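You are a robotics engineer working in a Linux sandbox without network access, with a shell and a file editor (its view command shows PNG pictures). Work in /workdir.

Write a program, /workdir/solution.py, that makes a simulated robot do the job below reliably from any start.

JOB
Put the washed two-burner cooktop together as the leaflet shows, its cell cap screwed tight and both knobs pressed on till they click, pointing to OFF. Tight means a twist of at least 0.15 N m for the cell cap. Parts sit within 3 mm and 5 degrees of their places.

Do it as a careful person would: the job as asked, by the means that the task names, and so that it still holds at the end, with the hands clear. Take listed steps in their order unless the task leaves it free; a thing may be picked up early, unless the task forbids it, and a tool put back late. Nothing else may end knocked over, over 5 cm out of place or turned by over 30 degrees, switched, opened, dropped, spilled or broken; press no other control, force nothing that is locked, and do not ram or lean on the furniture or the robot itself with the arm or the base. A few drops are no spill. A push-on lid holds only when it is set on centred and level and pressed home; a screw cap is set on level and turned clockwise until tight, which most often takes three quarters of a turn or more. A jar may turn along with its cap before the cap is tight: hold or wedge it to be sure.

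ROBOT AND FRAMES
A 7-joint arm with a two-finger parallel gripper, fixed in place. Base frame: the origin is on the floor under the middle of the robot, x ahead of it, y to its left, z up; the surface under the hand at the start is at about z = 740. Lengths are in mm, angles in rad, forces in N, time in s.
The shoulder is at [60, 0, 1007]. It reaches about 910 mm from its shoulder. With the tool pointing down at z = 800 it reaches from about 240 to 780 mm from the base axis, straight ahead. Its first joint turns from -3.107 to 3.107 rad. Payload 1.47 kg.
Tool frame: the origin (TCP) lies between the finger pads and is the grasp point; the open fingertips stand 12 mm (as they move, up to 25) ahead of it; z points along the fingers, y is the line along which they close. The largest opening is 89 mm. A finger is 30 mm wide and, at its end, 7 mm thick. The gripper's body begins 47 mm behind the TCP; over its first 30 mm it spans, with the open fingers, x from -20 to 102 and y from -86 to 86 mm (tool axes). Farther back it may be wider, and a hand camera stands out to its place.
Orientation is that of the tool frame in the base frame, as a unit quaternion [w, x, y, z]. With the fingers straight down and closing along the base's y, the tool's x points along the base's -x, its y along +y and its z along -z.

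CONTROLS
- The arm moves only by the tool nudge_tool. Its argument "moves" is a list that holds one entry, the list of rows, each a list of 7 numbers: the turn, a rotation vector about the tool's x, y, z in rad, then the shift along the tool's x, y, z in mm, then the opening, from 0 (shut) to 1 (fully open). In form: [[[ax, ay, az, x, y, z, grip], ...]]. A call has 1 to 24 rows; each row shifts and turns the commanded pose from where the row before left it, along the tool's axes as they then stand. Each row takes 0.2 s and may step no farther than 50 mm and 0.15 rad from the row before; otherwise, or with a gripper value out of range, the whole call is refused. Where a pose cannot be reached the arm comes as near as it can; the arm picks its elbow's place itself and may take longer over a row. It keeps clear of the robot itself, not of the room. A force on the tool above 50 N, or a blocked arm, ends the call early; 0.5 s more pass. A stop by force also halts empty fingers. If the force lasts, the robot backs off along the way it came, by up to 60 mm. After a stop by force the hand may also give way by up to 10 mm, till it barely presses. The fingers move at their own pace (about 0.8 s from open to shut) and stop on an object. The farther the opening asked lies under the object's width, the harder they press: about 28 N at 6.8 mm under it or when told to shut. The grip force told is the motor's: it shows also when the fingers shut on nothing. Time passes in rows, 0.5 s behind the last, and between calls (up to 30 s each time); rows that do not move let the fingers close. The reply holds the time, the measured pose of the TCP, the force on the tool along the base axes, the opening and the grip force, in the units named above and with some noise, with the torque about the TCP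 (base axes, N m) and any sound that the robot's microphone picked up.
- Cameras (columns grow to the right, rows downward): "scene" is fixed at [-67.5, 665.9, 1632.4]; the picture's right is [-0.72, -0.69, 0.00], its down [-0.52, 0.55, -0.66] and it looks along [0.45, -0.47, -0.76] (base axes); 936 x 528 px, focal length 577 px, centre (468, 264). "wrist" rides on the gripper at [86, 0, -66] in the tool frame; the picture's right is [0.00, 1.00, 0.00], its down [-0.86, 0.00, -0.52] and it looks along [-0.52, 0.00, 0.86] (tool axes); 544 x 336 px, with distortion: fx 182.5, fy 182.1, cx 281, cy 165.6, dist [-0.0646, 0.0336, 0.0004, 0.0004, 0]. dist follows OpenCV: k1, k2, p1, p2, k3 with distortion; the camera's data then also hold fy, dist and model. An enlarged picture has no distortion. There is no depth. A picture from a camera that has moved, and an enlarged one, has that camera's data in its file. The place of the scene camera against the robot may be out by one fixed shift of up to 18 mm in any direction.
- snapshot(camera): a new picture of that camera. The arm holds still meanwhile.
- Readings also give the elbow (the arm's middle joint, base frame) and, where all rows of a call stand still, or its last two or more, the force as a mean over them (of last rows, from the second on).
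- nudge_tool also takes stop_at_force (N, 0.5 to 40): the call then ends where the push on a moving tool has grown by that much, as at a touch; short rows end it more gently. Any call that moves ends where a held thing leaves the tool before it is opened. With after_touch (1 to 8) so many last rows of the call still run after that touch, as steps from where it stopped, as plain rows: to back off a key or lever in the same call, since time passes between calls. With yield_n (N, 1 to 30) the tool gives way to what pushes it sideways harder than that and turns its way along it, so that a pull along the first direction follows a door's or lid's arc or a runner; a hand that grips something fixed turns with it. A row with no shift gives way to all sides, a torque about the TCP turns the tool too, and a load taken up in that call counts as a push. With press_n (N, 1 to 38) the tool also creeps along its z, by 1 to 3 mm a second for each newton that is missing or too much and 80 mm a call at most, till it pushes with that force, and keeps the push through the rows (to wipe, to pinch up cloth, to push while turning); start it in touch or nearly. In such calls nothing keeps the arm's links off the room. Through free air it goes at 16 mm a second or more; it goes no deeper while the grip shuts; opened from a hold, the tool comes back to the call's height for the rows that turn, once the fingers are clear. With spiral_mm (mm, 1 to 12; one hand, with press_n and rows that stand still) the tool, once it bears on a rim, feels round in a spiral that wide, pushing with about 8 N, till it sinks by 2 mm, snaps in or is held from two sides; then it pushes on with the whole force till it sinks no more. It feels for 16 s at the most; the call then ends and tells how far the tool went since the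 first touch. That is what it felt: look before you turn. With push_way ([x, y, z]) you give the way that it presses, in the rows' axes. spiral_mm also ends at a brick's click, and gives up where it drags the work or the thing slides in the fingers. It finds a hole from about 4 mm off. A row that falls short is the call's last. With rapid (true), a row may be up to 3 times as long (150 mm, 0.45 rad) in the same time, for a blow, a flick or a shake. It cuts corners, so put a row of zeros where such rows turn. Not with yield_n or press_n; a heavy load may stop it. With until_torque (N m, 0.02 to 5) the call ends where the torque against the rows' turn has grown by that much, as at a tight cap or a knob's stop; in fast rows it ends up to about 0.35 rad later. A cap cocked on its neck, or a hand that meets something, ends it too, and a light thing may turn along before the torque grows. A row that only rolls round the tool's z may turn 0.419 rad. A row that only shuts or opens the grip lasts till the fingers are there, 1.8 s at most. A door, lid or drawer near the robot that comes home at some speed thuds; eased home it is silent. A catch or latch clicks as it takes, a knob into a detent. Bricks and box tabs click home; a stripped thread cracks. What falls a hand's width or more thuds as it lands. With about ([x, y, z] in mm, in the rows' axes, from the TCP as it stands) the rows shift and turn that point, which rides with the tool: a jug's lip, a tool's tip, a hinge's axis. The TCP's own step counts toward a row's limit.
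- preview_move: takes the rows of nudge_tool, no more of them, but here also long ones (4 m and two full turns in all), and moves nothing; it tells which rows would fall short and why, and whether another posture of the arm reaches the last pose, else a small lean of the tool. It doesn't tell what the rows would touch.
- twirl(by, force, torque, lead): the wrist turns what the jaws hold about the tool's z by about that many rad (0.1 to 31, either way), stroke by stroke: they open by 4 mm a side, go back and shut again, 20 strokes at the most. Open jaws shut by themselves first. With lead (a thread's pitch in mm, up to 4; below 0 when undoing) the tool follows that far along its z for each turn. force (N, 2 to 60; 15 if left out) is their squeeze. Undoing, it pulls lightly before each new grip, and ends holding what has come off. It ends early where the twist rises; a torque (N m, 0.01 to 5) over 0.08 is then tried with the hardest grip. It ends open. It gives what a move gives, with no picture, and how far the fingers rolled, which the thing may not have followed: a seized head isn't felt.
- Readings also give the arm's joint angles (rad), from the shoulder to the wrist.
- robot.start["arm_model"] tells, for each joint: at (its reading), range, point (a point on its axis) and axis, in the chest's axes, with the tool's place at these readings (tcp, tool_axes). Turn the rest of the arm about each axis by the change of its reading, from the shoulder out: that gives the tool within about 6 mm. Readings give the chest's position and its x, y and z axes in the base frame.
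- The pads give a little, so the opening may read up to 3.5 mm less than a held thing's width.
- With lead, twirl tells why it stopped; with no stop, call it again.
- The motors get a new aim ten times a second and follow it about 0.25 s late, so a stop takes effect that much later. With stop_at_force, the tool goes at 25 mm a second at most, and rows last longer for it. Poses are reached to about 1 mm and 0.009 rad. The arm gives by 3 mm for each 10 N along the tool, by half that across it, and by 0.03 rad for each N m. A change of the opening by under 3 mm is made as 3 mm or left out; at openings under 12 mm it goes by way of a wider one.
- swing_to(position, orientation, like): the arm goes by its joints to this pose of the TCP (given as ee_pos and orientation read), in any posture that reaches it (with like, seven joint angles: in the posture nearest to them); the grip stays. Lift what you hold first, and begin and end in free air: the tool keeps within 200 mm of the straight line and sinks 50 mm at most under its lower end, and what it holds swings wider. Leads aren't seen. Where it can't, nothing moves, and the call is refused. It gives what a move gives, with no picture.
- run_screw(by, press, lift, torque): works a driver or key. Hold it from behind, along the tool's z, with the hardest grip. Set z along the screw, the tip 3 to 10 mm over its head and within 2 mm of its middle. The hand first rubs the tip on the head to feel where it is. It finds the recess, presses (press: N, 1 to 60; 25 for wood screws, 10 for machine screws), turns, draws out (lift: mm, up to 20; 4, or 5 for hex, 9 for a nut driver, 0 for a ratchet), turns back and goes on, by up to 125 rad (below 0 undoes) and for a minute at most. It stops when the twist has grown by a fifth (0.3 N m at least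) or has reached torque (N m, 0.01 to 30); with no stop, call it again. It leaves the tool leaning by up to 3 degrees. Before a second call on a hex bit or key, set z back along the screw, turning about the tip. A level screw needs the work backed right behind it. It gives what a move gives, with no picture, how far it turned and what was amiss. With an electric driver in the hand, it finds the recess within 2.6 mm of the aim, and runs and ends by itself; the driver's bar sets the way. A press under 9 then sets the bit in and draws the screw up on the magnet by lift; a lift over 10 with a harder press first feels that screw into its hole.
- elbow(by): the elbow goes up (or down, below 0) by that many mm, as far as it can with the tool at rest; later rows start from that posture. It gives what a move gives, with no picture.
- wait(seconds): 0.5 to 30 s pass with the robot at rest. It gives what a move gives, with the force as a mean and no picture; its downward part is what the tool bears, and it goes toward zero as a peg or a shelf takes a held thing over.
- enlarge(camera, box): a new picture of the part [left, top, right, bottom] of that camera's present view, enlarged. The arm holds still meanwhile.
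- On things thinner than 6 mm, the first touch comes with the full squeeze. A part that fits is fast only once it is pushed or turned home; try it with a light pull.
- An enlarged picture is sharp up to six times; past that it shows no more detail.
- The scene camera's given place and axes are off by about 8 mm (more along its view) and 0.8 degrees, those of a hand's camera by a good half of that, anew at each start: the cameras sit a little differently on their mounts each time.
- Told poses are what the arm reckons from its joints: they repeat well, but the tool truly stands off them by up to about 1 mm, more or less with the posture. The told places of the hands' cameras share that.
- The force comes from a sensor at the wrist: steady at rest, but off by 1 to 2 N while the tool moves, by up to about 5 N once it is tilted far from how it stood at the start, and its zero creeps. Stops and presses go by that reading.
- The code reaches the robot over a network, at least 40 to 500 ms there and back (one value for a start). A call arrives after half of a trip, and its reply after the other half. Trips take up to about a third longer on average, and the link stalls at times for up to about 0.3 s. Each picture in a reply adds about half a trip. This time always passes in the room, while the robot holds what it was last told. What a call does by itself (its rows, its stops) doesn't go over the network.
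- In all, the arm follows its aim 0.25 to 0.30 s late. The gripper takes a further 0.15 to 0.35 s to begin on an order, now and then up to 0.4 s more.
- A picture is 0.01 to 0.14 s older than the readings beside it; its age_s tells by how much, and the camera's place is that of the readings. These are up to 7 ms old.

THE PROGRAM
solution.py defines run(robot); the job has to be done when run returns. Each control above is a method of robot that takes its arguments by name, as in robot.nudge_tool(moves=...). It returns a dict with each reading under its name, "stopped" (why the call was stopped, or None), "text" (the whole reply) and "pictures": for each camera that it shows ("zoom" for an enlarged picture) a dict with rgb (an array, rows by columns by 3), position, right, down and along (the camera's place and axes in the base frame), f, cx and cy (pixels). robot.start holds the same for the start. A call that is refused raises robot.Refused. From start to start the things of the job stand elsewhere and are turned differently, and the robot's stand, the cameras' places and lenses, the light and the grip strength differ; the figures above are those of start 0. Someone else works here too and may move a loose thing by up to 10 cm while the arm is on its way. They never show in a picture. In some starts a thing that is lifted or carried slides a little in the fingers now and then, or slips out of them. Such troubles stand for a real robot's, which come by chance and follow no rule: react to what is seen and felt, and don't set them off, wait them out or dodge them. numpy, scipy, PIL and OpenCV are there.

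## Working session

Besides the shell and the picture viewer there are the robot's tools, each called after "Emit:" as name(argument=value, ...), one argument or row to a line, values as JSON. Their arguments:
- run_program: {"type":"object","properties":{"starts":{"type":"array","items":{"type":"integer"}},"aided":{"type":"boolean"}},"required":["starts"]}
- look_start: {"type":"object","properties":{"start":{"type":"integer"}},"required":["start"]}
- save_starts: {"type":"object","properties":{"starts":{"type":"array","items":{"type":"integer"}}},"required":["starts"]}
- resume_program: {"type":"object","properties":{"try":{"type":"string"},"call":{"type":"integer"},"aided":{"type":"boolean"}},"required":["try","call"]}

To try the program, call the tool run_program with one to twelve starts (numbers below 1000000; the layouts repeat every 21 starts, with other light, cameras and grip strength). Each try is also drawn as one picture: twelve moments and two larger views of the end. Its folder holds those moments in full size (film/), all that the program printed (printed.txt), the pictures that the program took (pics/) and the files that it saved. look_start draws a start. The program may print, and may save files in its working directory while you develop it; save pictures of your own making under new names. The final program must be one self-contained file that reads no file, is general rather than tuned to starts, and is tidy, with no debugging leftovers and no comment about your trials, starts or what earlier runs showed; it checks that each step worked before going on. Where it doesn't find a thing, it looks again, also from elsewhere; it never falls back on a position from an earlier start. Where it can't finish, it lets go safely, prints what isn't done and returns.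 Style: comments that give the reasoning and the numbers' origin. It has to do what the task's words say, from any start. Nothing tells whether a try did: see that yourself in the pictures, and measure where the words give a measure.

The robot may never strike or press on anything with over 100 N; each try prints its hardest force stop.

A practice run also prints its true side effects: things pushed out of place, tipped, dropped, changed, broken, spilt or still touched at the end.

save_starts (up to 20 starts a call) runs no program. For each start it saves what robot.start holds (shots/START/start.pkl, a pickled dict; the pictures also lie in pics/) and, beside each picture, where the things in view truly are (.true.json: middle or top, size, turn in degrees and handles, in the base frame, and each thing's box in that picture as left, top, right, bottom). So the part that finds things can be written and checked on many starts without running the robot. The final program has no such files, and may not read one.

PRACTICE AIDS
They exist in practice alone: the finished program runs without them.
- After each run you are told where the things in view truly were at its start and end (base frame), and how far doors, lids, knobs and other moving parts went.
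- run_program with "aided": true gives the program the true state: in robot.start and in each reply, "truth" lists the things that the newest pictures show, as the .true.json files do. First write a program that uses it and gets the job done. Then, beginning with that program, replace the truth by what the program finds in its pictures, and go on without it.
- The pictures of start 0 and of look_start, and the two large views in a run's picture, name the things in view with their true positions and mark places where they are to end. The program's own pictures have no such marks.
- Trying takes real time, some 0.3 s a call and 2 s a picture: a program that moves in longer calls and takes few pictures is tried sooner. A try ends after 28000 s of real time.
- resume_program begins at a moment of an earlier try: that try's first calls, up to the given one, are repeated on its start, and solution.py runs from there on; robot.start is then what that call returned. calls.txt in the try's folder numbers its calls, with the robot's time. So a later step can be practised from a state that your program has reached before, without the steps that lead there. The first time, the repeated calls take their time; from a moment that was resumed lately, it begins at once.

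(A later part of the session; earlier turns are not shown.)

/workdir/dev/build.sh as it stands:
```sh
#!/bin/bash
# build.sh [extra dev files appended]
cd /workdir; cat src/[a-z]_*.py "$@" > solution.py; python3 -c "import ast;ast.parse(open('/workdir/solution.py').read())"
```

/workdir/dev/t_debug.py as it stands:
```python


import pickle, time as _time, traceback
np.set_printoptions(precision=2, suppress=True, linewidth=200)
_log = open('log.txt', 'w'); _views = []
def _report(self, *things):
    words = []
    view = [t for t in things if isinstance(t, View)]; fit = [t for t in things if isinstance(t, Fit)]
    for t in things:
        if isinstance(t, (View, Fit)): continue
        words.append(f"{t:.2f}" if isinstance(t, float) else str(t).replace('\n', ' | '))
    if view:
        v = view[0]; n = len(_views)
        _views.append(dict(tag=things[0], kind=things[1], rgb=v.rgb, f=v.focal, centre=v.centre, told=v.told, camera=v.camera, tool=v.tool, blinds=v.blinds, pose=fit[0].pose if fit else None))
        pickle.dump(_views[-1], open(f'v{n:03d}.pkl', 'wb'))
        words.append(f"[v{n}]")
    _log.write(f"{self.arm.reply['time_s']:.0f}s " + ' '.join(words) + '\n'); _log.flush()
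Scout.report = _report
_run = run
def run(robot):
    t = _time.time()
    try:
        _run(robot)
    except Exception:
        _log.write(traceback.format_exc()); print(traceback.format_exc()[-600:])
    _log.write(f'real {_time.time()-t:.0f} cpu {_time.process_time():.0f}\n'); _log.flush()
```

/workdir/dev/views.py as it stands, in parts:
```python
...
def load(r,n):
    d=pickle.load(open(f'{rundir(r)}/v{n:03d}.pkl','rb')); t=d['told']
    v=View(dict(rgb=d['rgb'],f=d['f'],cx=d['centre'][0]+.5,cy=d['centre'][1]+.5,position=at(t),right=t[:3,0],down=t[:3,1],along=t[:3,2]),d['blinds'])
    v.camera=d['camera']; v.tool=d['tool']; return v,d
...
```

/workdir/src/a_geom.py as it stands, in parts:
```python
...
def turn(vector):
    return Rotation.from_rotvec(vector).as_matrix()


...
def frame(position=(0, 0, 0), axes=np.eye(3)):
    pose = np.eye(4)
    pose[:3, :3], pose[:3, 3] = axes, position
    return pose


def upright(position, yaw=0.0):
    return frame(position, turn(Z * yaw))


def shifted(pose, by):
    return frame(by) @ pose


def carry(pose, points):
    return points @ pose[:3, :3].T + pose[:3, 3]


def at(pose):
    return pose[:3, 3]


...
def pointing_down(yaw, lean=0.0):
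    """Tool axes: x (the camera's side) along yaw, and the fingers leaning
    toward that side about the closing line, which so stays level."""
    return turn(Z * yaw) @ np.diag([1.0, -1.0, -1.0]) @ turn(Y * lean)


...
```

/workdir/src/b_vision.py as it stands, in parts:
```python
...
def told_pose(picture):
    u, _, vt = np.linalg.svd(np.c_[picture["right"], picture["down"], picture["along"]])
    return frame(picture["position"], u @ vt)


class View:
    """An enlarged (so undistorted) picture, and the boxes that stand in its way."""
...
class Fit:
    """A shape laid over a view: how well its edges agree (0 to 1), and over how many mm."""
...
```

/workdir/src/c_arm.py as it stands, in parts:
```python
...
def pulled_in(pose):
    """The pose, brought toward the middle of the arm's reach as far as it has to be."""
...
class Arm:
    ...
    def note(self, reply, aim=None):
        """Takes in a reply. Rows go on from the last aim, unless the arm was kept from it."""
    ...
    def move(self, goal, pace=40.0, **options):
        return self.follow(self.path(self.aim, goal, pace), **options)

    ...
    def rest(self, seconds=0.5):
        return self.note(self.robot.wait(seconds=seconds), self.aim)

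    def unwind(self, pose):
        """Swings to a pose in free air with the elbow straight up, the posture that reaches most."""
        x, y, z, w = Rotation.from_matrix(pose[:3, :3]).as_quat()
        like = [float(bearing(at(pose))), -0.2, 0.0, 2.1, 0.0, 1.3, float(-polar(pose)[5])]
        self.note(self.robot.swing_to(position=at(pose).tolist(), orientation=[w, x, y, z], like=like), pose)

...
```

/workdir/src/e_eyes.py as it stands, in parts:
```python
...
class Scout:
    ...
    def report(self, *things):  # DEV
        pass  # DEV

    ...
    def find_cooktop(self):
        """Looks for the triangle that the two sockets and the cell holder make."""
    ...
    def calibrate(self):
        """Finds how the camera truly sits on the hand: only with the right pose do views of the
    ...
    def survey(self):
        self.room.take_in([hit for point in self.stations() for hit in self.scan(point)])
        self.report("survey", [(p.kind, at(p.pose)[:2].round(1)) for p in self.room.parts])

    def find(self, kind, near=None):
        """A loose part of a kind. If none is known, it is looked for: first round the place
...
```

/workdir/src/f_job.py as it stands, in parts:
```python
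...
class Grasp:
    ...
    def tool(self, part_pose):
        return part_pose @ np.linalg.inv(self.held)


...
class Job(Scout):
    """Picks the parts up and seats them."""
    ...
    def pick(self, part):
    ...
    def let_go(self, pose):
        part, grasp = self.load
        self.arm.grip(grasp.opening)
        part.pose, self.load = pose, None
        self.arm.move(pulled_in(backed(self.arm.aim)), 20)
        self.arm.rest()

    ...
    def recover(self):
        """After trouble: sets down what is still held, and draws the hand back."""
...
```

View /workdir/runs/013_start7/film.png

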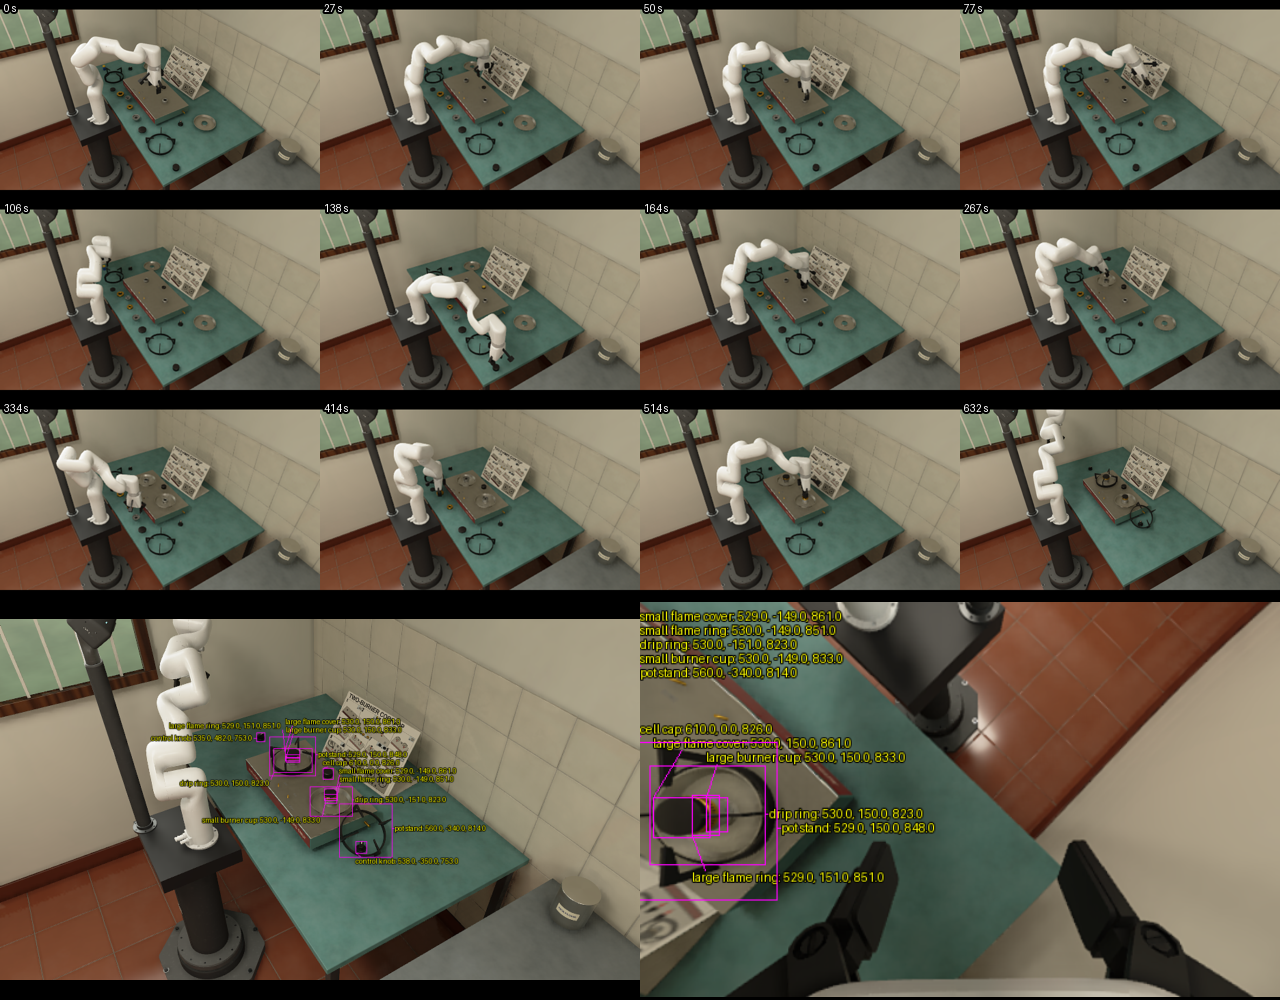

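```bash
cd /workdir && sed -n '300,318p' runs/013_start7/calls.txt | tr '\n' ';'; echo; grep -n " 29[0-9]\.\| 31[0-9]\." runs/013_start1/calls.txt | tr '\n' ';'; cat dev/layouts.py | head -30; nproc; free -g
```

```text
300 557.6 s nudge_tool;301 558.8 s wait;302 558.9 s enlarge;303 559.4 s preview_move;304 564.4 s nudge_tool;305 565.5 s wait;306 565.7 s enlarge;307 567.0 s nudge_tool;308 570.3 s nudge_tool;309 570.5 s enlarge;310 571.9 s nudge_tool;311 573.4 s nudge_tool;312 574.5 s nudge_tool;313 579.1 s nudge_tool;314 580.2 s wait;315 581.4 s wait;316 583.6 s nudge_tool;317 585.5 s nudge_tool;318 588.0 s nudge_tool;
143:143 291.4 s nudge_tool;144:144 291.4 s enlarge;145:145 293.3 s nudge_tool;146:146 294.3 s nudge_tool;147:147 296.4 s nudge_tool;148:148 297.5 s wait;149:149 298.7 s nudge_tool;158:158 312.0 s nudge_tool;159:159 312.1 s enlarge;160:160 314.0 s nudge_tool;161:161 315.1 s nudge_tool;162:162 317.3 s nudge_tool;163:163 318.4 s wait;164:164 319.6 s nudge_tool;import json, numpy as np
def layout(s):
    t={}
    for c in ('scene','wrist'):
        for th in json.load(open(f'/workdir/shots/{s}/pics/000_{c}.true.json'))['things']:
            t[(th['name'],tuple(th['centre']))]=th
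    return list(t.values())
if __name__=='__main__':
  for s in range(21):
    T=[t for t in layout(s) if t['name'] not in('two-burner cooktop','leaflet')]
    o=[]
    for t in T:
        r=np.hypot(t['centre'][0]-60,t['centre'][1])
        if r<215 or r>715: o.append(f"{t['name'].replace('burner ','').replace('flame ','').replace('control ','').replace('igniter ','')} {r:.0f}")
    g=[]
    for i,a in enumerate(T):
        for b in T[:i]:
            d=np.hypot(*(np.array(a['centre'][:2])-b['centre'][:2]))-a['size'][0]/2-b['size'][0]/2
            if d<22: g.append(f"{a['name']}/{b['name']} {d:.0f}")
    print(s,o,'\n      ',g)
2
               total        used        free      shared  buff/cache   available
Mem:               3           0           3           0           0           3
Swap:              0           0           0
```

```bash
cd /workdir && cat > solution.py <<'E'
def run(robot):
    print(robot.start["text"])
    r = robot.snapshot(camera="wrist"); r = robot.snapshot(camera="scene")
    r = robot.enlarge(camera="scene", box=[330,170,640,370])
    r = robot.wait(seconds=1); print(r["text"])
E
```

```text
(no output)
```

Emit:
resume_program(
  try="013_start7",
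  call=313,
)

```text
start 7: the program ran to its end; ended at 582 s after 4 calls; force stops 0; side effects: hob stand small is still touched; picture: runs/014_start7/film.png
truly, at the start (base frame, mm): drip ring middle [731.0, 412.0, 748.0], turned -90.0 degrees; large burner cup middle [282.0, -145.0, 756.0], turned 46.0 degrees; large flame ring middle [300.0, 180.0, 748.0], turned -52.0 degrees; large flame cover middle [272.0, -261.0, 747.0], turned 104.0 degrees; pot stand middle [350.0, 437.0, 773.0], turned 62.0 degrees; drip ring middle [693.0, -434.0, 748.0], turned 11.0 degrees; small burner cup middle [325.0, 86.0, 756.0], turned 118.0 degrees; small flame ring middle [299.0, -3.0, 748.0], turned -176.0 degrees; small flame cover middle [270.0, 272.0, 747.0], turned 167.0 degrees; pot stand middle [318.0, -434.0, 773.0], turned -79.0 degrees; igniter cell middle [323.0, 600.0, 765.0], turned 145.0 degrees; control knob middle [535.0, 482.0, 753.0], turned -79.0 degrees; control knob middle [538.0, -350.0, 753.0], turned -43.0 degrees; cell cap middle [304.0, -642.0, 751.0], turned -68.0 degrees; two-burner cooktop middle [515.0, -15.0, 786.0], turned -90.0 degrees
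truly, at the end (base frame, mm): drip ring middle [530.0, 150.0, 823.0], turned -106.0 degrees; large burner cup middle [530.0, 150.0, 833.0], turned -165.0 degrees; large flame ring middle [529.0, 151.0, 851.0], turned 177.0 degrees; large flame cover middle [530.0, 150.0, 861.0], turned 173.0 degrees; pot stand middle [529.0, 150.0, 848.0], turned 90.0 degrees; drip ring middle [531.0, -149.0, 823.0], turned -7.0 degrees; small burner cup middle [530.0, -149.0, 833.0], turned 76.0 degrees; small flame ring middle [531.0, -149.0, 851.0], turned 172.0 degrees; small flame cover middle [531.0, -148.0, 861.0], turned 82.0 degrees; pot stand middle [525.0, -191.0, 913.0], turned -67.0 degrees; control knob middle [535.0, 482.0, 753.0], turned -79.0 degrees; control knob middle [538.0, -350.0, 753.0], turned -43.0 degrees; cell cap middle [610.0, 0.0, 826.0], turned 10.0 degrees; two-burner cooktop middle [515.0, -15.0, 786.0], turned -90.0 degrees; leaflet middle [847.0, 41.0, 873.0], turned -82.0 degrees
time_s: 579.1
ee_pos: [577.5, -197.3, 930.2]
orientation: [0.003, 0.922, -0.387, 0.013]
force: [4.1, -2.9, 14.7]
wrist_torque: [-0.01, -0.03, 0.03]
gripper_width: 10.3
grasp_force: 27.4
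joint angles: [0.541, 0.532, -1.091, 1.761, 0.513, 1.141, 0.091]
elbow: [229.0, 48.0, 1246.9]
joints allow a turn about the tool's z of: [3.316, -3.316]
chest position: [-0.3, 0.1, 1007.2]
chest axes: [[1.0, 0.0, 0.0002], [0.0, 1.0, 0.0], [-0.0002, 0.0, 1.0]]
time_s: 581.6
ee_pos: [574.6, -195.6, 924.7]
orientation: [0.003, 0.922, -0.388, 0.008]
force: [1.0, -1.6, 8.1]
mean force: [0.9, -1.61, 8.2]
wrist_torque: [0.0, -0.03, 0.06]
gripper_width: 12.5
grasp_force: 23.7
joint angles: [0.545, 0.532, -1.087, 1.773, 0.515, 1.136, 0.091]
elbow: [229.0, 48.0, 1246.9]
chest position: [-0.2, -0.0, 1007.2]
chest axes: [[1.0, 0.0, 0.0001], [0.0, 1.0, 0.0], [-0.0001, 0.0, 1.0]]
```

```bash
cd /workdir && ls runs/014_start7/pics | tail; python3 - <<'E'
from PIL import Image
import glob
f=sorted(glob.glob('/workdir/runs/014_start7/pics/*.png'))[-3:]
ims=[Image.open(x) for x in f]; print(f,[i.size for i in ims])
M=Image.new('RGB',(1500,560)); M.paste(ims[0],(0,0)); M.paste(ims[2],(560,0)); M.save('/tmp/m.png')
E
```

```text
356_wrist.json
356_wrist.png
357_scene.json
357_scene.png
358_zoom.json
358_zoom.png
['/workdir/runs/014_start7/pics/356_wrist.png', '/workdir/runs/014_start7/pics/357_scene.png', '/workdir/runs/014_start7/pics/358_zoom.png'] [(544, 336), (936, 528), (936, 528)]
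```

View /tmp/m.png

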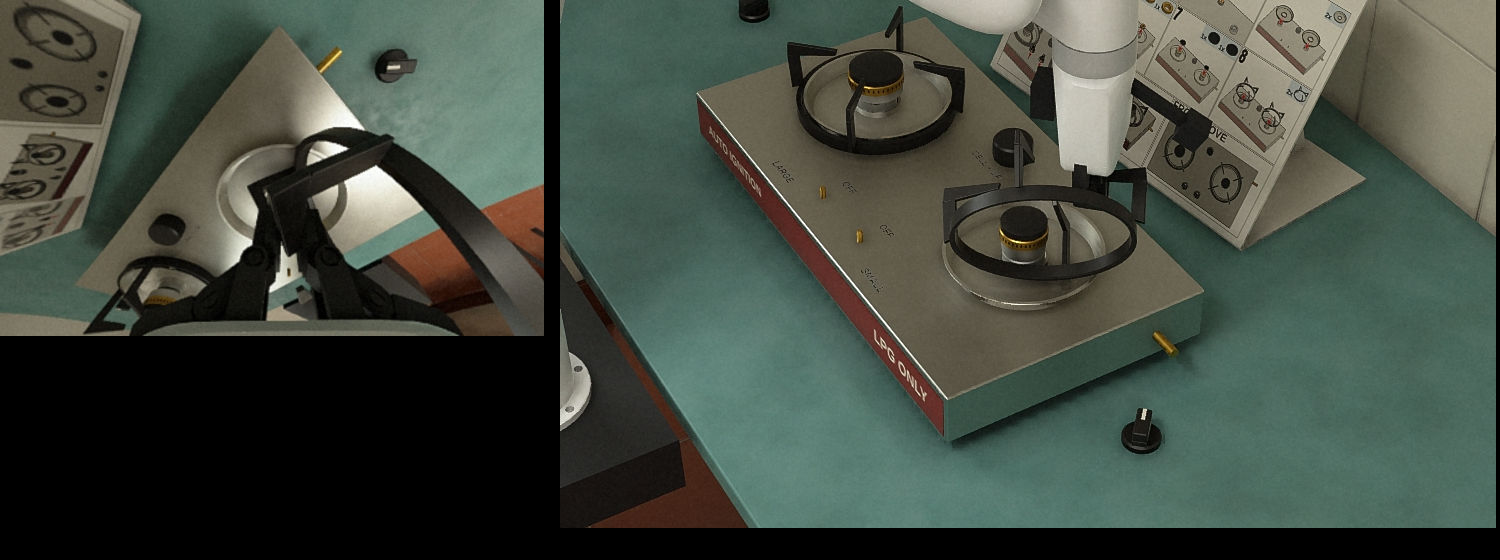

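```bash
cd /workdir && sed -n '12,75p' runs/013_start4/log.txt | grep -v " scan " | cut -c1-170; grep -A3 "shut 4.9\|shut 5\.0" runs/013_start1[234]/log.txt | grep "above\|down" | cut -c1-150
```

```text
84s grasp cell [  1.23 635.86 792.68   0.    -0.    -0.  ] 25.58 1
95s measure cell [273.94 599.19 739.57] 0.00 [-0.24  0.48 -0.26] 0.83 [v9]
99s measure cell [273.76 599.23 739.78] 0.00 [-0.17  0.05  0.21] 0.84 [v10]
102s shut 25.50 27.80 [0.2 0.3 0.4] [166.9, 215.0, 1182.0]
109s in hand cell [-0.57  0.21  0.37] [-0.   -0.01  0.  ] 0.81 25.50 [v11]
111s above [-0.02 -0.01 44.27] [ 0.1 -0.1 -0.4]
114s down [-0.32  0.29 38.87] [-0.3  0.  -0.6] stopped in row 8: the force on the tool changed by as much as was asked; the commanded pose now lies on the row's line, as 
116s in hand cell [ 0.12 -0.03 -0.11] [-0. -0.  0.] 0.80 25.50 [v12]
120s above [-0.3   0.02 43.88] [ 0.1 -0.2 -0.7]
122s down [-0.5   0.32 38.98] [-0.3 -0.3 -0.6] stopped in row 9: the force on the tool changed by as much as was asked; the commanded pose now lies on the row's line, as 
124s in hand cell [-0.11  0.02  0.09] [-0. -0.  0.] 0.80 25.50 [v13]
129s above [-0.19 -0.5  43.79] [ 0.2 -0.1 -0.5]
131s down [-0.69 -0.3  40.19] [-0.6  0.  -0.2] stopped in row 8: the force on the tool changed by as much as was asked; the commanded pose now lies on the row's line, as 
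133s in hand cell [ 0.01 -0.   -0.01] [ 0. -0. -0.] 0.80 25.50 [v14]
137s above [ 0.52 -1.2  43.31] [ 0.  -0.3 -0.3]
140s down [ 0.22  0.2  38.91] [-0.3 -0.1 -0.6] stopped in row 8: the force on the tool changed by as much as was asked; the commanded pose now lies on the row's line, as 
142s in hand cell [-0.03  0.01  0.03] [-0. -0.  0.] 0.80 25.50 [v15]
145s above [ 0.09  0.3  44.48] [ 0.  -0.3 -0.4]
148s down [-0.41 -0.5  38.98] [-0.1 -0.4 -0.4] stopped in row 8: the force on the tool changed by as much as was asked; the commanded pose now lies on the row's line, as 
150s in hand cell [-0.01  0.01  0.01] [-0. -0.  0.] 0.80 25.50 [v16]
153s above [-0.12 -0.01 43.67] [ 0.  -0.2 -0.6]
156s down [-0.12  0.69 39.77] [-0.6  0.   0. ] stopped in row 8: the force on the tool changed by as much as was asked; the commanded pose now lies on the row's line, as 
156s TROUBLE the cell does not go into its seat ['chest axes: [[1.0, 0.0, 0.0], [0.0, 1.0, 0.0], [0.0, 0.0, 1.0]]'] [610.4  -0.6 891.4] 25.50
166s in hand cell [-0.11  0.01 -0.05] [-0. -0.  0.] 0.84 25.50 [v17]
175s grasp cell [  1.23 636.22 792.63   0.    -0.     0.5 ] 28.68 1
178s measure cell [273.67 598.62 739.78] -0.06 [-0.09 -0.62  0.  ] 0.80 [v18]
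182s measure cell [273.99 598.86 739.7 ] -0.06 [ 0.32  0.25 -0.08] 0.82 [v19]
185s shut 25.50 28.00 [-0.1  0.   0. ] [181.0, 210.0, 1179.0]
192s in hand cell [-0.54  0.18  0.19] [ 0.   -0.01  0.  ] 0.80 25.50 [v20]
194s above [-0.32 -0.08 43.78] [ 0.1  0.1 -0.3]
199s down [-0.42 -0.18 19.08] [-0.1  0.  -0.5] None
203s measure cell [610.57  -0.45 780.97] -1.88 [ 0.46 -0.51 -0.86] 0.90 [v21]
203s grasp cap [ -1.27 673.49 766.48   0.    -0.     0.  ] 48.39 1
210s measure cap [ 256.6  -643.    739.23] 0.00 [ 0.07  1.18 -0.6 ] 0.81 [v22]
214s measure cap [ 255.77 -642.78  739.23] 0.00 [-0.84  0.22  0.  ] 0.86 [v23]
217s shut 41.60 27.60 [ 0.1 -0.2  0. ] [194.9, -239.1, 1122.1]
226s in hand cap [-0.31  0.15 -0.26] [-0.  0.  0.] 0.76 41.60 [v24]
232s above [ 0.24  0.58 13.26] [ 0.3  0.  -0.2]
235s down [-0.06  0.18  0.36] [-0.2 -0.1  0.4] stopped in row 12: the force on the tool changed by as much as was asked; the commanded pose now lies on the row's line, as
239s measure cap [610.     0.26 820.83] 1.20 [-0.12  0.2   0.3 ] 0.77 [v25]
297s twirl 11.85 the twist at the wrist rose to the torque asked for [ 0.2   0.34 -5.88]
304s measure cap [609.78   0.09 814.78] 1.20 [-0.34  0.03 -0.05] 0.76 [v26]
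304s grasp drip ring [  0.54 803.68 768.93   0.    -0.42   0.  ] 58.83 1
310s measure drip ring [745.16 413.29 738.47] 0.00 [-0.76 -0.72 -1.36] 0.74 [v27]
315s measure drip ring [749.85 408.8  737.49] 0.00 [ 4.69 -4.49 -0.98] 0.10 [v28]
315s TROUBLE the drip ring is not between the fingers ['chest axes: [[1.0, 0.0, 0.0], [0.0, 1.0, 0.0], [0.0, 0.0, 1.0]]'] [746.5 415.  767.7] 66.80
318s grasp drip ring [  0.54 800.99 767.8   -0.23  -0.42  -0.5 ] 60.00 1
321s measure drip ring [747.69 408.54 738.82] 0.00 [ 2.53 -4.75  0.34] 0.09 [v29]
321s TROUBLE the drip ring is not where it was ['chest axes: [[1.0, 0.0, 0.0], [0.0, 1.0, 0.0], [0.0, 0.0, 1.0]]'] [713.3 413.  830.2] 66.80
324s grasp drip ring [ -0.64 773.71 768.2   -0.    -0.3    0.  ] 60.00 1
335s measure drip ring [ 675.45 -456.46  738.38] 0.00 [-1.85  0.71 -1.45] 0.81 [v30]
340s measure drip ring [ 675.53 -456.01  738.77] 0.00 [0.08 0.45 0.39] 0.65 [v31]
342s shut 50.00 27.30 [0.7 0.4 3.2] [306.1, -153.1, 1075.8]
353s in hand drip ring [0.21 0.3  0.27] [ 0.    0.01 -0.  ] 0.71 50.00 [v32]
358s above [ 1.01  0.11 19.63] [ 0.2  0.  -0.8]
362s down [ 0.21  0.01 -0.97] [-0.4 -0.4  2.3] None
366s measure drip ring [533.29 151.85 813.89] 1.00 [ 3.29  1.85 -0.94] 0.34 [v33]
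366s TROUBLE the drip ring is not to be seen on its seat ['chest axes: [[1.0, 0.0, 0.0], [0.0, 1.0, 0.0], [0.0, 0.0, 1.0]]'] [517.3 145.2 909.9] 67.20
371s grasp drip ring [  0.31 496.56 840.77   0.    -0.     0.  ] 6.74 1
376s measure drip ring [533.38 150.72 814.64] 0.00 [ 0.19  0.17 -1.19] 0.36 [v35]
376s TROUBLE the drip ring is not where it was ['chest axes: [[1.0, 0.0, 0.0], [0.0, 1.0, 0.0], [0.0, 0.0, 1.0]]'] [532.4 151.5 911.7] 66.80
381s grasp drip ring [  0.31 495.21 840.77   0.    -0.    -0.5 ] 6.74 1
runs/013_start12/log.txt-540s above [-0.01  0.3  19.14] [ 0.1 -0.4 -3.9]
runs/013_start12/log.txt-544s down [ 0.99  0.1  -1.06] [ 0.7 -0.2 -3.4] stopped in row 18: the force on the tool changed by as much as was asked; the 
runs/013_start12/log.txt-576s above [-0.31  0.51 18.95] [ 0.5 -0.2 -3.9]
runs/013_start12/log.txt-581s down [ 0.29 -0.09 -0.35] [ 0.1 -0.3 -2.4] stopped in row 18: the force on the tool changed by as much as was asked; the 
```

```bash
cd /workdir && python3 -c "
import json;d=json.load(open('shots/0/pics/000_scene.true.json'));print({k:v for k,v in d.items() if k!='things'})
for t in d['things']: print(t)" | cut -c1-260; ls runs/013_start6; ls dev
```

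```text
{'time_s': 0.0}
{'name': 'drip ring', 'centre': [729.0, 406.0, 748.0], 'size': [160.0, 160.0, 16.0], 'yaw': -65.0, 'tilt': 0, 'foot_top_z': [740.0, 756.0], 'box': [233, 244, 317, 308]}
{'name': 'large burner cup', 'centre': [366.0, -81.0, 756.0], 'size': [56.0, 56.0, 32.0], 'yaw': -90.0, 'tilt': 0, 'foot_top_z': [740.0, 772.0], 'box': [561, 224, 589, 249]}
{'name': 'large flame ring', 'centre': [313.0, 101.0, 748.0], 'size': [60.0, 60.0, 17.0], 'yaw': 168.0, 'tilt': 0, 'foot_top_z': [740.0, 757.0], 'box': [521, 292, 553, 320]}
{'name': 'large flame cover', 'centre': [317.0, -269.0, 747.0], 'size': [58.0, 58.0, 15.0], 'yaw': 58.0, 'tilt': 0, 'foot_top_z': [740.0, 755.0], 'box': [630, 198, 657, 219]}
{'name': 'pot stand', 'centre': [418.0, 418.0, 773.0], 'size': [174.0, 174.0, 66.0], 'yaw': -59.0, 'tilt': 0, 'foot_top_z': [740.0, 806.0], 'box': [312, 318, 423, 427]}
{'name': 'drip ring', 'centre': [733.0, -421.0, 748.0], 'size': [160.0, 160.0, 16.0], 'yaw': -4.0, 'tilt': 0, 'foot_top_z': [740.0, 756.0], 'box': [512, 85, 572, 123]}
{'name': 'small burner cup', 'centre': [297.0, -8.0, 756.0], 'size': [44.0, 44.0, 32.0], 'yaw': -62.0, 'tilt': 0, 'foot_top_z': [740.0, 772.0], 'box': [568, 263, 592, 286]}
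{'name': 'small flame ring', 'centre': [336.0, -155.0, 748.0], 'size': [48.0, 48.0, 17.0], 'yaw': 164.0, 'tilt': 0, 'foot_top_z': [740.0, 757.0], 'box': [594, 221, 618, 240]}
{'name': 'small flame cover', 'centre': [352.0, 215.0, 747.0], 'size': [46.0, 46.0, 15.0], 'yaw': 142.0, 'tilt': 0, 'foot_top_z': [740.0, 755.0], 'box': [468, 318, 493, 341]}
{'name': 'pot stand', 'centre': [380.0, -466.0, 773.0], 'size': [174.0, 174.0, 66.0], 'yaw': 25.0, 'tilt': 0, 'foot_top_z': [740.0, 806.0], 'box': [629, 114, 706, 183]}
{'name': 'igniter cell', 'centre': [375.0, 610.0, 765.0], 'size': [26.0, 26.0, 50.0], 'yaw': 107.0, 'tilt': 0, 'foot_top_z': [740.0, 790.0], 'box': [279, 455, 303, 484]}
{'name': 'control knob', 'centre': [515.0, 593.0, 753.0], 'size': [38.0, 38.0, 25.0], 'yaw': 59.0, 'tilt': 0, 'foot_top_z': [740.0, 765.0], 'box': [242, 393, 266, 421]}
{'name': 'control knob', 'centre': [556.0, -434.0, 753.0], 'size': [38.0, 38.0, 25.0], 'yaw': 34.0, 'tilt': 0, 'foot_top_z': [740.0, 765.0], 'box': [591, 121, 606, 138]}
{'name': 'cell cap', 'centre': [332.0, -645.0, 751.0], 'size': [42.0, 42.0, 22.0], 'yaw': 59.0, 'tilt': 0, 'foot_top_z': [740.0, 762.0], 'box': [711, 123, 731, 140]}
{'name': 'two-burner cooktop', 'centre': [565.0, -15.0, 786.0], 'size': [580.0, 290.0, 93.0], 'yaw': -90.0, 'tilt': 0, 'foot_top_z': [740.0, 833.0], 'box': [331, 110, 611, 324]}
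calls.txt
film
film.png
log.txt
pics
printed.txt
solution.py
v000.pkl
v001.pkl
v002.pkl
v003.pkl
v004.pkl
v005.pkl
v006.pkl
v007.pkl
v008.pkl
v009.pkl
v010.pkl
v011.pkl
v012.pkl
v013.pkl
v014.pkl
v015.pkl
v016.pkl
v017.pkl
v018.pkl
v019.pkl
base0.py
build.sh
cal1.py
e1.py
e2.py
e3.py
e4.py
e5.py
e6.py
fitshape.py
layouts.py
mont.py
o_survey.py
remeasure.py
score.py
sum.py
t_debug.py
t_survey.py
views.py
vis0.py
```

```bash
cd /workdir && cat dev/fitshape.py; python3 dev/views.py 013_start4 2 30 31 32 33
```

```text
# fitshape.py kind run...   : coordinate descent on shape parameters over the saved close views
exec(open('/workdir/dev/views.py').read().split("if __name__")[0])
def knob(p):
    P=[(p['p0'],-p['pw'],p['pz']),(p['p1'],-p['pw'],p['pz']),(p['p1'],p['pw'],p['pz']),(p['p0'],p['pw'],p['pz'])]
    return Shape([(0,0),(p['r']-1,0),(p['r'],p['z0']),(p['r'],p['z1']),(p['r2'],p['z2']),(0,p['z2'])],rims=[2,3,4],period=2*np.pi,
      plates=[(0,p['half'],[(-p['l0'],p['z2']),(p['l0'],p['z2']),(p['l1'],p['top']),(-p['l1'],p['top'])])],marks=list(zip(P,P[1:]+P[:1])))
def drip(p):
    return Shape([(p['ri'],0),(72,0),(p['ro'],p['zo']),(p['r2'],p['z2']),(p['r3'],p['z3']),(25,2),(p['rc'],p['zc']),(p['ri'],p['zc'])],rims=[2,3,4,6,7])
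def cup(p):
    r=p['r']; st=15 if r>25 else 11
    return Shape([(0,0),(st,0),(st,12),(r-6,13),(r,p['z0']),(r,p['z1']),(p['r2'],p['z1']),(p['r3'],p['z3']),(p['r3'],p['zj']),(p['rj'],p['zj']),(0,p['zj'])],rims=[4,5,6,7,9])
def ring(p):
    r=p['r']
    return Shape([(p['b'],0),(r-6.4,0),(r-6.4,p['z0']),(r,p['z0']),(r,p['z1']),(p['r2'],p['z2']),(p['b2'],p['z2']),(p['b'],p['z3'])],rims=[3,4,5,6,7])
def cover(p):
    r=p['r']; sp=r-13.4
    return Shape([(0,0),(sp,0),(sp,p['z0']),(r,p['z0']),(r,p['z1']),(r/2,14.5),(0,15)],rims=[3,4])
def cap(p):
    return Shape([(17.5,0),(p['r'],p['z0']),(p['r'],p['z1']),(p['r2'],p['z2']),(0,p['z2']),(0,19),(17.5,19)],rims=[1,2,3])
def cell(p):
    r=p['r']
    return Shape([(0,0),(r,p['z0']),(r,p['zb']),(r,p['z1']),(p['r2'],p['z2']),(p['rn'],p['z2']),(p['rn'],p['zn']),(0,p['zn'])],rims=[1,2,3,4,6])
def stand(p):
    PR=[(p['a'],p['top']),(p['b'],p['zb']),(p['c'],p['zc']),(p['d'],p['h']),(p['e'],p['ze']),(p['f'],p['zf']),(p['g'],p['top'])]
    return Shape([(p['ri'],0),(p['ro'],0),(p['ro'],p['h']),(p['ri'],p['h'])],rims=[0,1,2,3],period=np.pi/2,plates=[(k*np.pi/2,p['half'],PR) for k in range(4)])
M={'knob':(knob,dict(p0=2,p1=16,pw=1.8,pz=25,r=19,z0=1,z1=7,r2=17,z2=9,half=6.5,l0=17,l1=16.8,top=24.7)),
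'drip ring':(drip,dict(ri=21.8,ro=80,zo=16,r2=77,z2=16.3,r3=69.6,z3=2,rc=24.3,zc=7.5)),
'large cup':(cup,dict(r=28,z0=20,z1=32,r2=25,r3=24,z3=31,zj=25,rj=10.7)),'small cup':(cup,dict(r=22,z0=20,z1=32,r2=19,r3=18,z3=31,zj=25,rj=6.7)),
'large ring':(ring,dict(r=30,z0=6,z1=16,r2=29,z2=17,b2=17,b=16,z3=16)),'small ring':(ring,dict(r=24,z0=6,z1=16,r2=23,z2=17,b2=11,b=10,z3=16)),
'large cover':(cover,dict(r=29,z0=6,z1=13)),'small cover':(cover,dict(r=23,z0=6,z1=13)),
'cap':(cap,dict(r=21,z0=0.1,z1=20,r2=19,z2=22)),'cell':(cell,dict(r=13,z0=0.1,zb=37,z1=47,r2=12,z2=48,rn=3.5,zn=50)),
'pot stand':(stand,dict(a=43,top=66,b=44,zb=60,c=85,zc=53,d=83,h=14,e=95,ze=10,f=98,zf=52,g=97,ri=82,ro=87,half=2.5))}
SEAT={'knob':816.5,'drip ring':815,'cup':817,'ring':842.5,'cover':853.5,'pot stand':815}
if __name__=='__main__':
    kind=sys.argv[1]; make,p=M[kind]; V=[]
    for r in sys.argv[2:]:
        for f in sorted(glob.glob(rundir(r)+'/v*.pkl')):
            v,d=load(r,int(f[-7:-4]))
            if d['kind']==kind and d['pose'] is not None:
                P=d['pose'].copy()
                if d['tag']!='in hand' and abs(P[2,3]-740)<1.5: P[2,3]-=0.2; V.append([v,P,0])
                elif d['tag']=='measure' and P[2,3]>800 and SEAT.get(kind,SEAT.get(kind.split()[-1])): P[2,3]=SEAT.get(kind,SEAT.get(kind.split()[-1])); V.append([v,P,0])
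    V=V[::max(1,len(V)//14)]; S=make(p)
    def score(S,keep=False,reaches=(.35,.25)):
        F=[refine(v,S,P,(X,Y),[Z] if S.period else [],reaches=reaches) for v,P,_ in V]
        if keep:
            for x,f in zip(V,F): x[1]=f.pose
        return np.mean([f.match for f in F])
    best=score(S,True,(3,2,1,.6,.35,.25)); print(len(V),best)
    for step in (1,.5,.25,.25,.12):
        for k in p:
            for sg in (1,-1):
                q=dict(p); q[k]=round(q[k]+sg*step,2)
                if q[k]<0: continue
                s=score(make(q))
                if s>best+0.001: best,p=s,q; score(make(p),True); break
    print(kind,round(best,3),p)
    S=make(p); SHAPES[kind]=S; mont([draw(v,kind,P) for v,P,_ in V[:9]])
```

View /tmp/m.png

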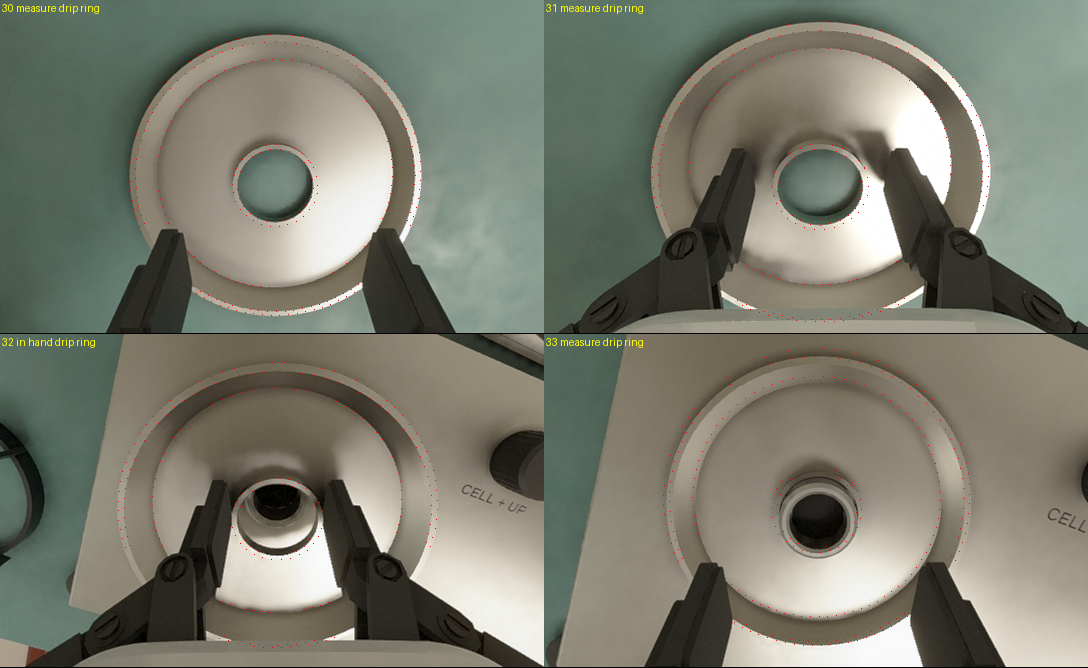

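```bash
cd /workdir && cp -r src src_v1 && cat > dev/t_under.py <<'E'

def _run(robot):
    job = Job(robot); arm = job.arm
    job.find_cooktop(); job.calibrate(); job.survey()
    sc = robot.start["pictures"]["scene"]; cam = told_pose(sc)
    for kind in ["cell", "cap", "large cup", "small cup", "large ring", "small ring", "large cover", "small cover", "knob"]:
        try:
            part = job.find(kind)[0]; home = part.pose.copy()
            job.pick(part); grasp = job.load[1]
            down = arm.aim.copy()
            arm.move(pulled_in(shifted(arm.aim, 250 * Z)))
            up = arm.aim.copy()
            arm.unwind(frame([420, 150, 1150], pointing_down(0.4)))
            place = np.array([230., 350, 1280])
            z = at(cam) - place; z /= np.linalg.norm(z)
            for n, off in enumerate((0.15, 0.9, 1.57)):
                y = np.cross(z, Z); y /= np.linalg.norm(y)
                zz = turn(y * -off) @ z
                axes = np.c_[np.cross(y, -zz), y, -zz]
                for flip in (0, np.pi):
                    P = frame(place, axes @ turn(Z * flip))
                    ty = np.linalg.inv(grasp.held)[:3, 1]
                    P = P @ upright((0, 0, 0), np.pi / 2 - np.arctan2(ty[1], ty[0]))
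                    T = grasp.tool(P)
                    if T[2, 0] > -0.3: break
                x, y_, z_, w = Rotation.from_matrix(T[:3, :3]).as_quat()
                try:
                    arm.note(robot.swing_to(position=at(T).tolist(), orientation=[w, x, y_, z_]))
                except robot.Refused as e:
                    print(kind, n, e); continue
                arm.rest()
                P = arm.pose @ grasp.held
                l = carry(np.linalg.inv(cam), at(P) + P[:3, 2] * 10); u = sc["f"] * l[:2] / l[2] + [sc["cx"], sc["cy"]]
                pic = robot.enlarge(camera="scene", box=[int(u[0] - 88), int(u[1] - 50), int(u[0] + 88), int(u[1] + 50)])["pictures"]["zoom"]
                v = View(pic); v.tool = arm.pose
                job.report("under", kind, n, v, Fit(v, part.shape, P))
            arm.unwind(frame([420, 150, 1150], pointing_down(0.4)))
            arm.move(up); arm.move(shifted(down, 10 * Z), 30); arm.move(shifted(down, -14 * Z), 3, stop_at_force=4)
            job.let_go(home)
        except Trouble as t:
            print(kind, t); job.recover()
E
dev/build.sh dev/t_debug.py dev/t_under.py
```

```text
(no output)
```

Emit:
run_program(
  starts=[13],
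)

```text
start 13: the program ran to its end; ended at 479 s after 267 calls; force stops 0; side effects: none; picture: runs/015_start13/film.png
truly, at the start (base frame, mm): drip ring middle [696.0, 422.0, 748.0], turned -59.0 degrees; large burner cup middle [315.0, 17.0, 756.0], turned -12.0 degrees; large flame ring middle [250.0, 261.0, 748.0], turned -92.0 degrees; large flame cover middle [248.0, -187.0, 747.0], turned 98.0 degrees; pot stand middle [349.0, 450.0, 773.0], turned -33.0 degrees; drip ring middle [678.0, -442.0, 748.0], turned 110.0 degrees; small burner cup middle [230.0, -11.0, 756.0], turned 60.0 degrees; small flame ring middle [309.0, -92.0, 748.0], turned -156.0 degrees; small flame cover middle [241.0, 132.0, 747.0], turned -106.0 degrees; pot stand middle [386.0, -431.0, 773.0], turned -38.0 degrees; igniter cell middle [326.0, 622.0, 765.0], turned -62.0 degrees; control knob middle [520.0, 572.0, 753.0], turned 7.0 degrees; control knob middle [367.0, -636.0, 753.0], turned -26.0 degrees; cell cap middle [275.0, -634.0, 751.0], turned -16.0 degrees; two-burner cooktop middle [515.0, -15.0, 786.0], turned -90.0 degrees
truly, at the end (base frame, mm): drip ring middle [696.0, 422.0, 748.0], turned -59.0 degrees; large burner cup middle [314.0, 17.0, 756.0], turned -12.0 degrees; large flame ring middle [251.0, 262.0, 748.0], turned -92.0 degrees; large flame cover middle [247.0, -187.0, 747.0], turned 98.0 degrees; pot stand middle [349.0, 450.0, 773.0], turned -33.0 degrees; drip ring middle [678.0, -442.0, 748.0], turned 110.0 degrees; small burner cup middle [247.0, 50.0, 756.0], turned 61.0 degrees; small flame ring middle [308.0, -92.0, 748.0], turned -156.0 degrees; small flame cover middle [241.0, 132.0, 747.0], turned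 -107.0 degrees; pot stand middle [386.0, -431.0, 773.0], turned -38.0 degrees; igniter cell middle [325.0, 621.0, 765.0], turned -62.0 degrees; control knob middle [521.0, 571.0, 753.0], turned 7.0 degrees; control knob middle [367.0, -636.0, 753.0], turned -26.0 degrees; cell cap middle [275.0, -634.0, 751.0], turned -16.0 degrees
cell 0 it found no way there; nothing moved
cap 0 it found no way there; nothing moved
large cup 0 it found no way there; nothing moved
large cup 1 it found no way there; nothing moved
small cup the small cup is not between the fingers
large ring 0 it found no way there; nothing moved
small ring 0 it found no way there; nothing moved
large cover 0 it found no way there; nothing moved
small cover 0 it found no way there; nothing moved
knob 0 it found no way there; nothing moved
knob 1 it found no way there; nothing moved
```

```bash
cd /workdir && grep under runs/015_start13/log.txt | tr '\n' ';'; python3 - <<'E'
exec(open('/workdir/dev/views.py').read().split("if __name__")[0])
ims=[]
for f in sorted(glob.glob('runs/015_start13/v*.pkl')):
    d=pickle.load(open(f,'rb'))
    if d['tag']=='under':
        im=Image.fromarray((255*(d['rgb']/255.)**0.6).astype(np.uint8)).crop((468-220,264-220,468+220,264+220)).resize((360,360)); ImageDraw.Draw(im).text((2,2),f[-7:-4]+d['kind'],fill=(255,255,0)); ims.append(im)
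M=Image.new('RGB',(360*5,360*3))
for i,im in enumerate(ims): M.paste(im,((i%5)*360,(i//5)*360))
M.save('/tmp/m.png')
E
```

```text
118s under cell 1 [v11];121s under cell 2 [v12];174s under cap 1 [v15];177s under cap 2 [v16];227s under large cup 2 [v19];279s under large ring 1 [v24];282s under large ring 2 [v25];327s under small ring 1 [v28];330s under small ring 2 [v29];373s under large cover 1 [v32];376s under large cover 2 [v33];417s under small cover 1 [v36];420s under small cover 2 [v37];461s under knob 2 [v40];
```

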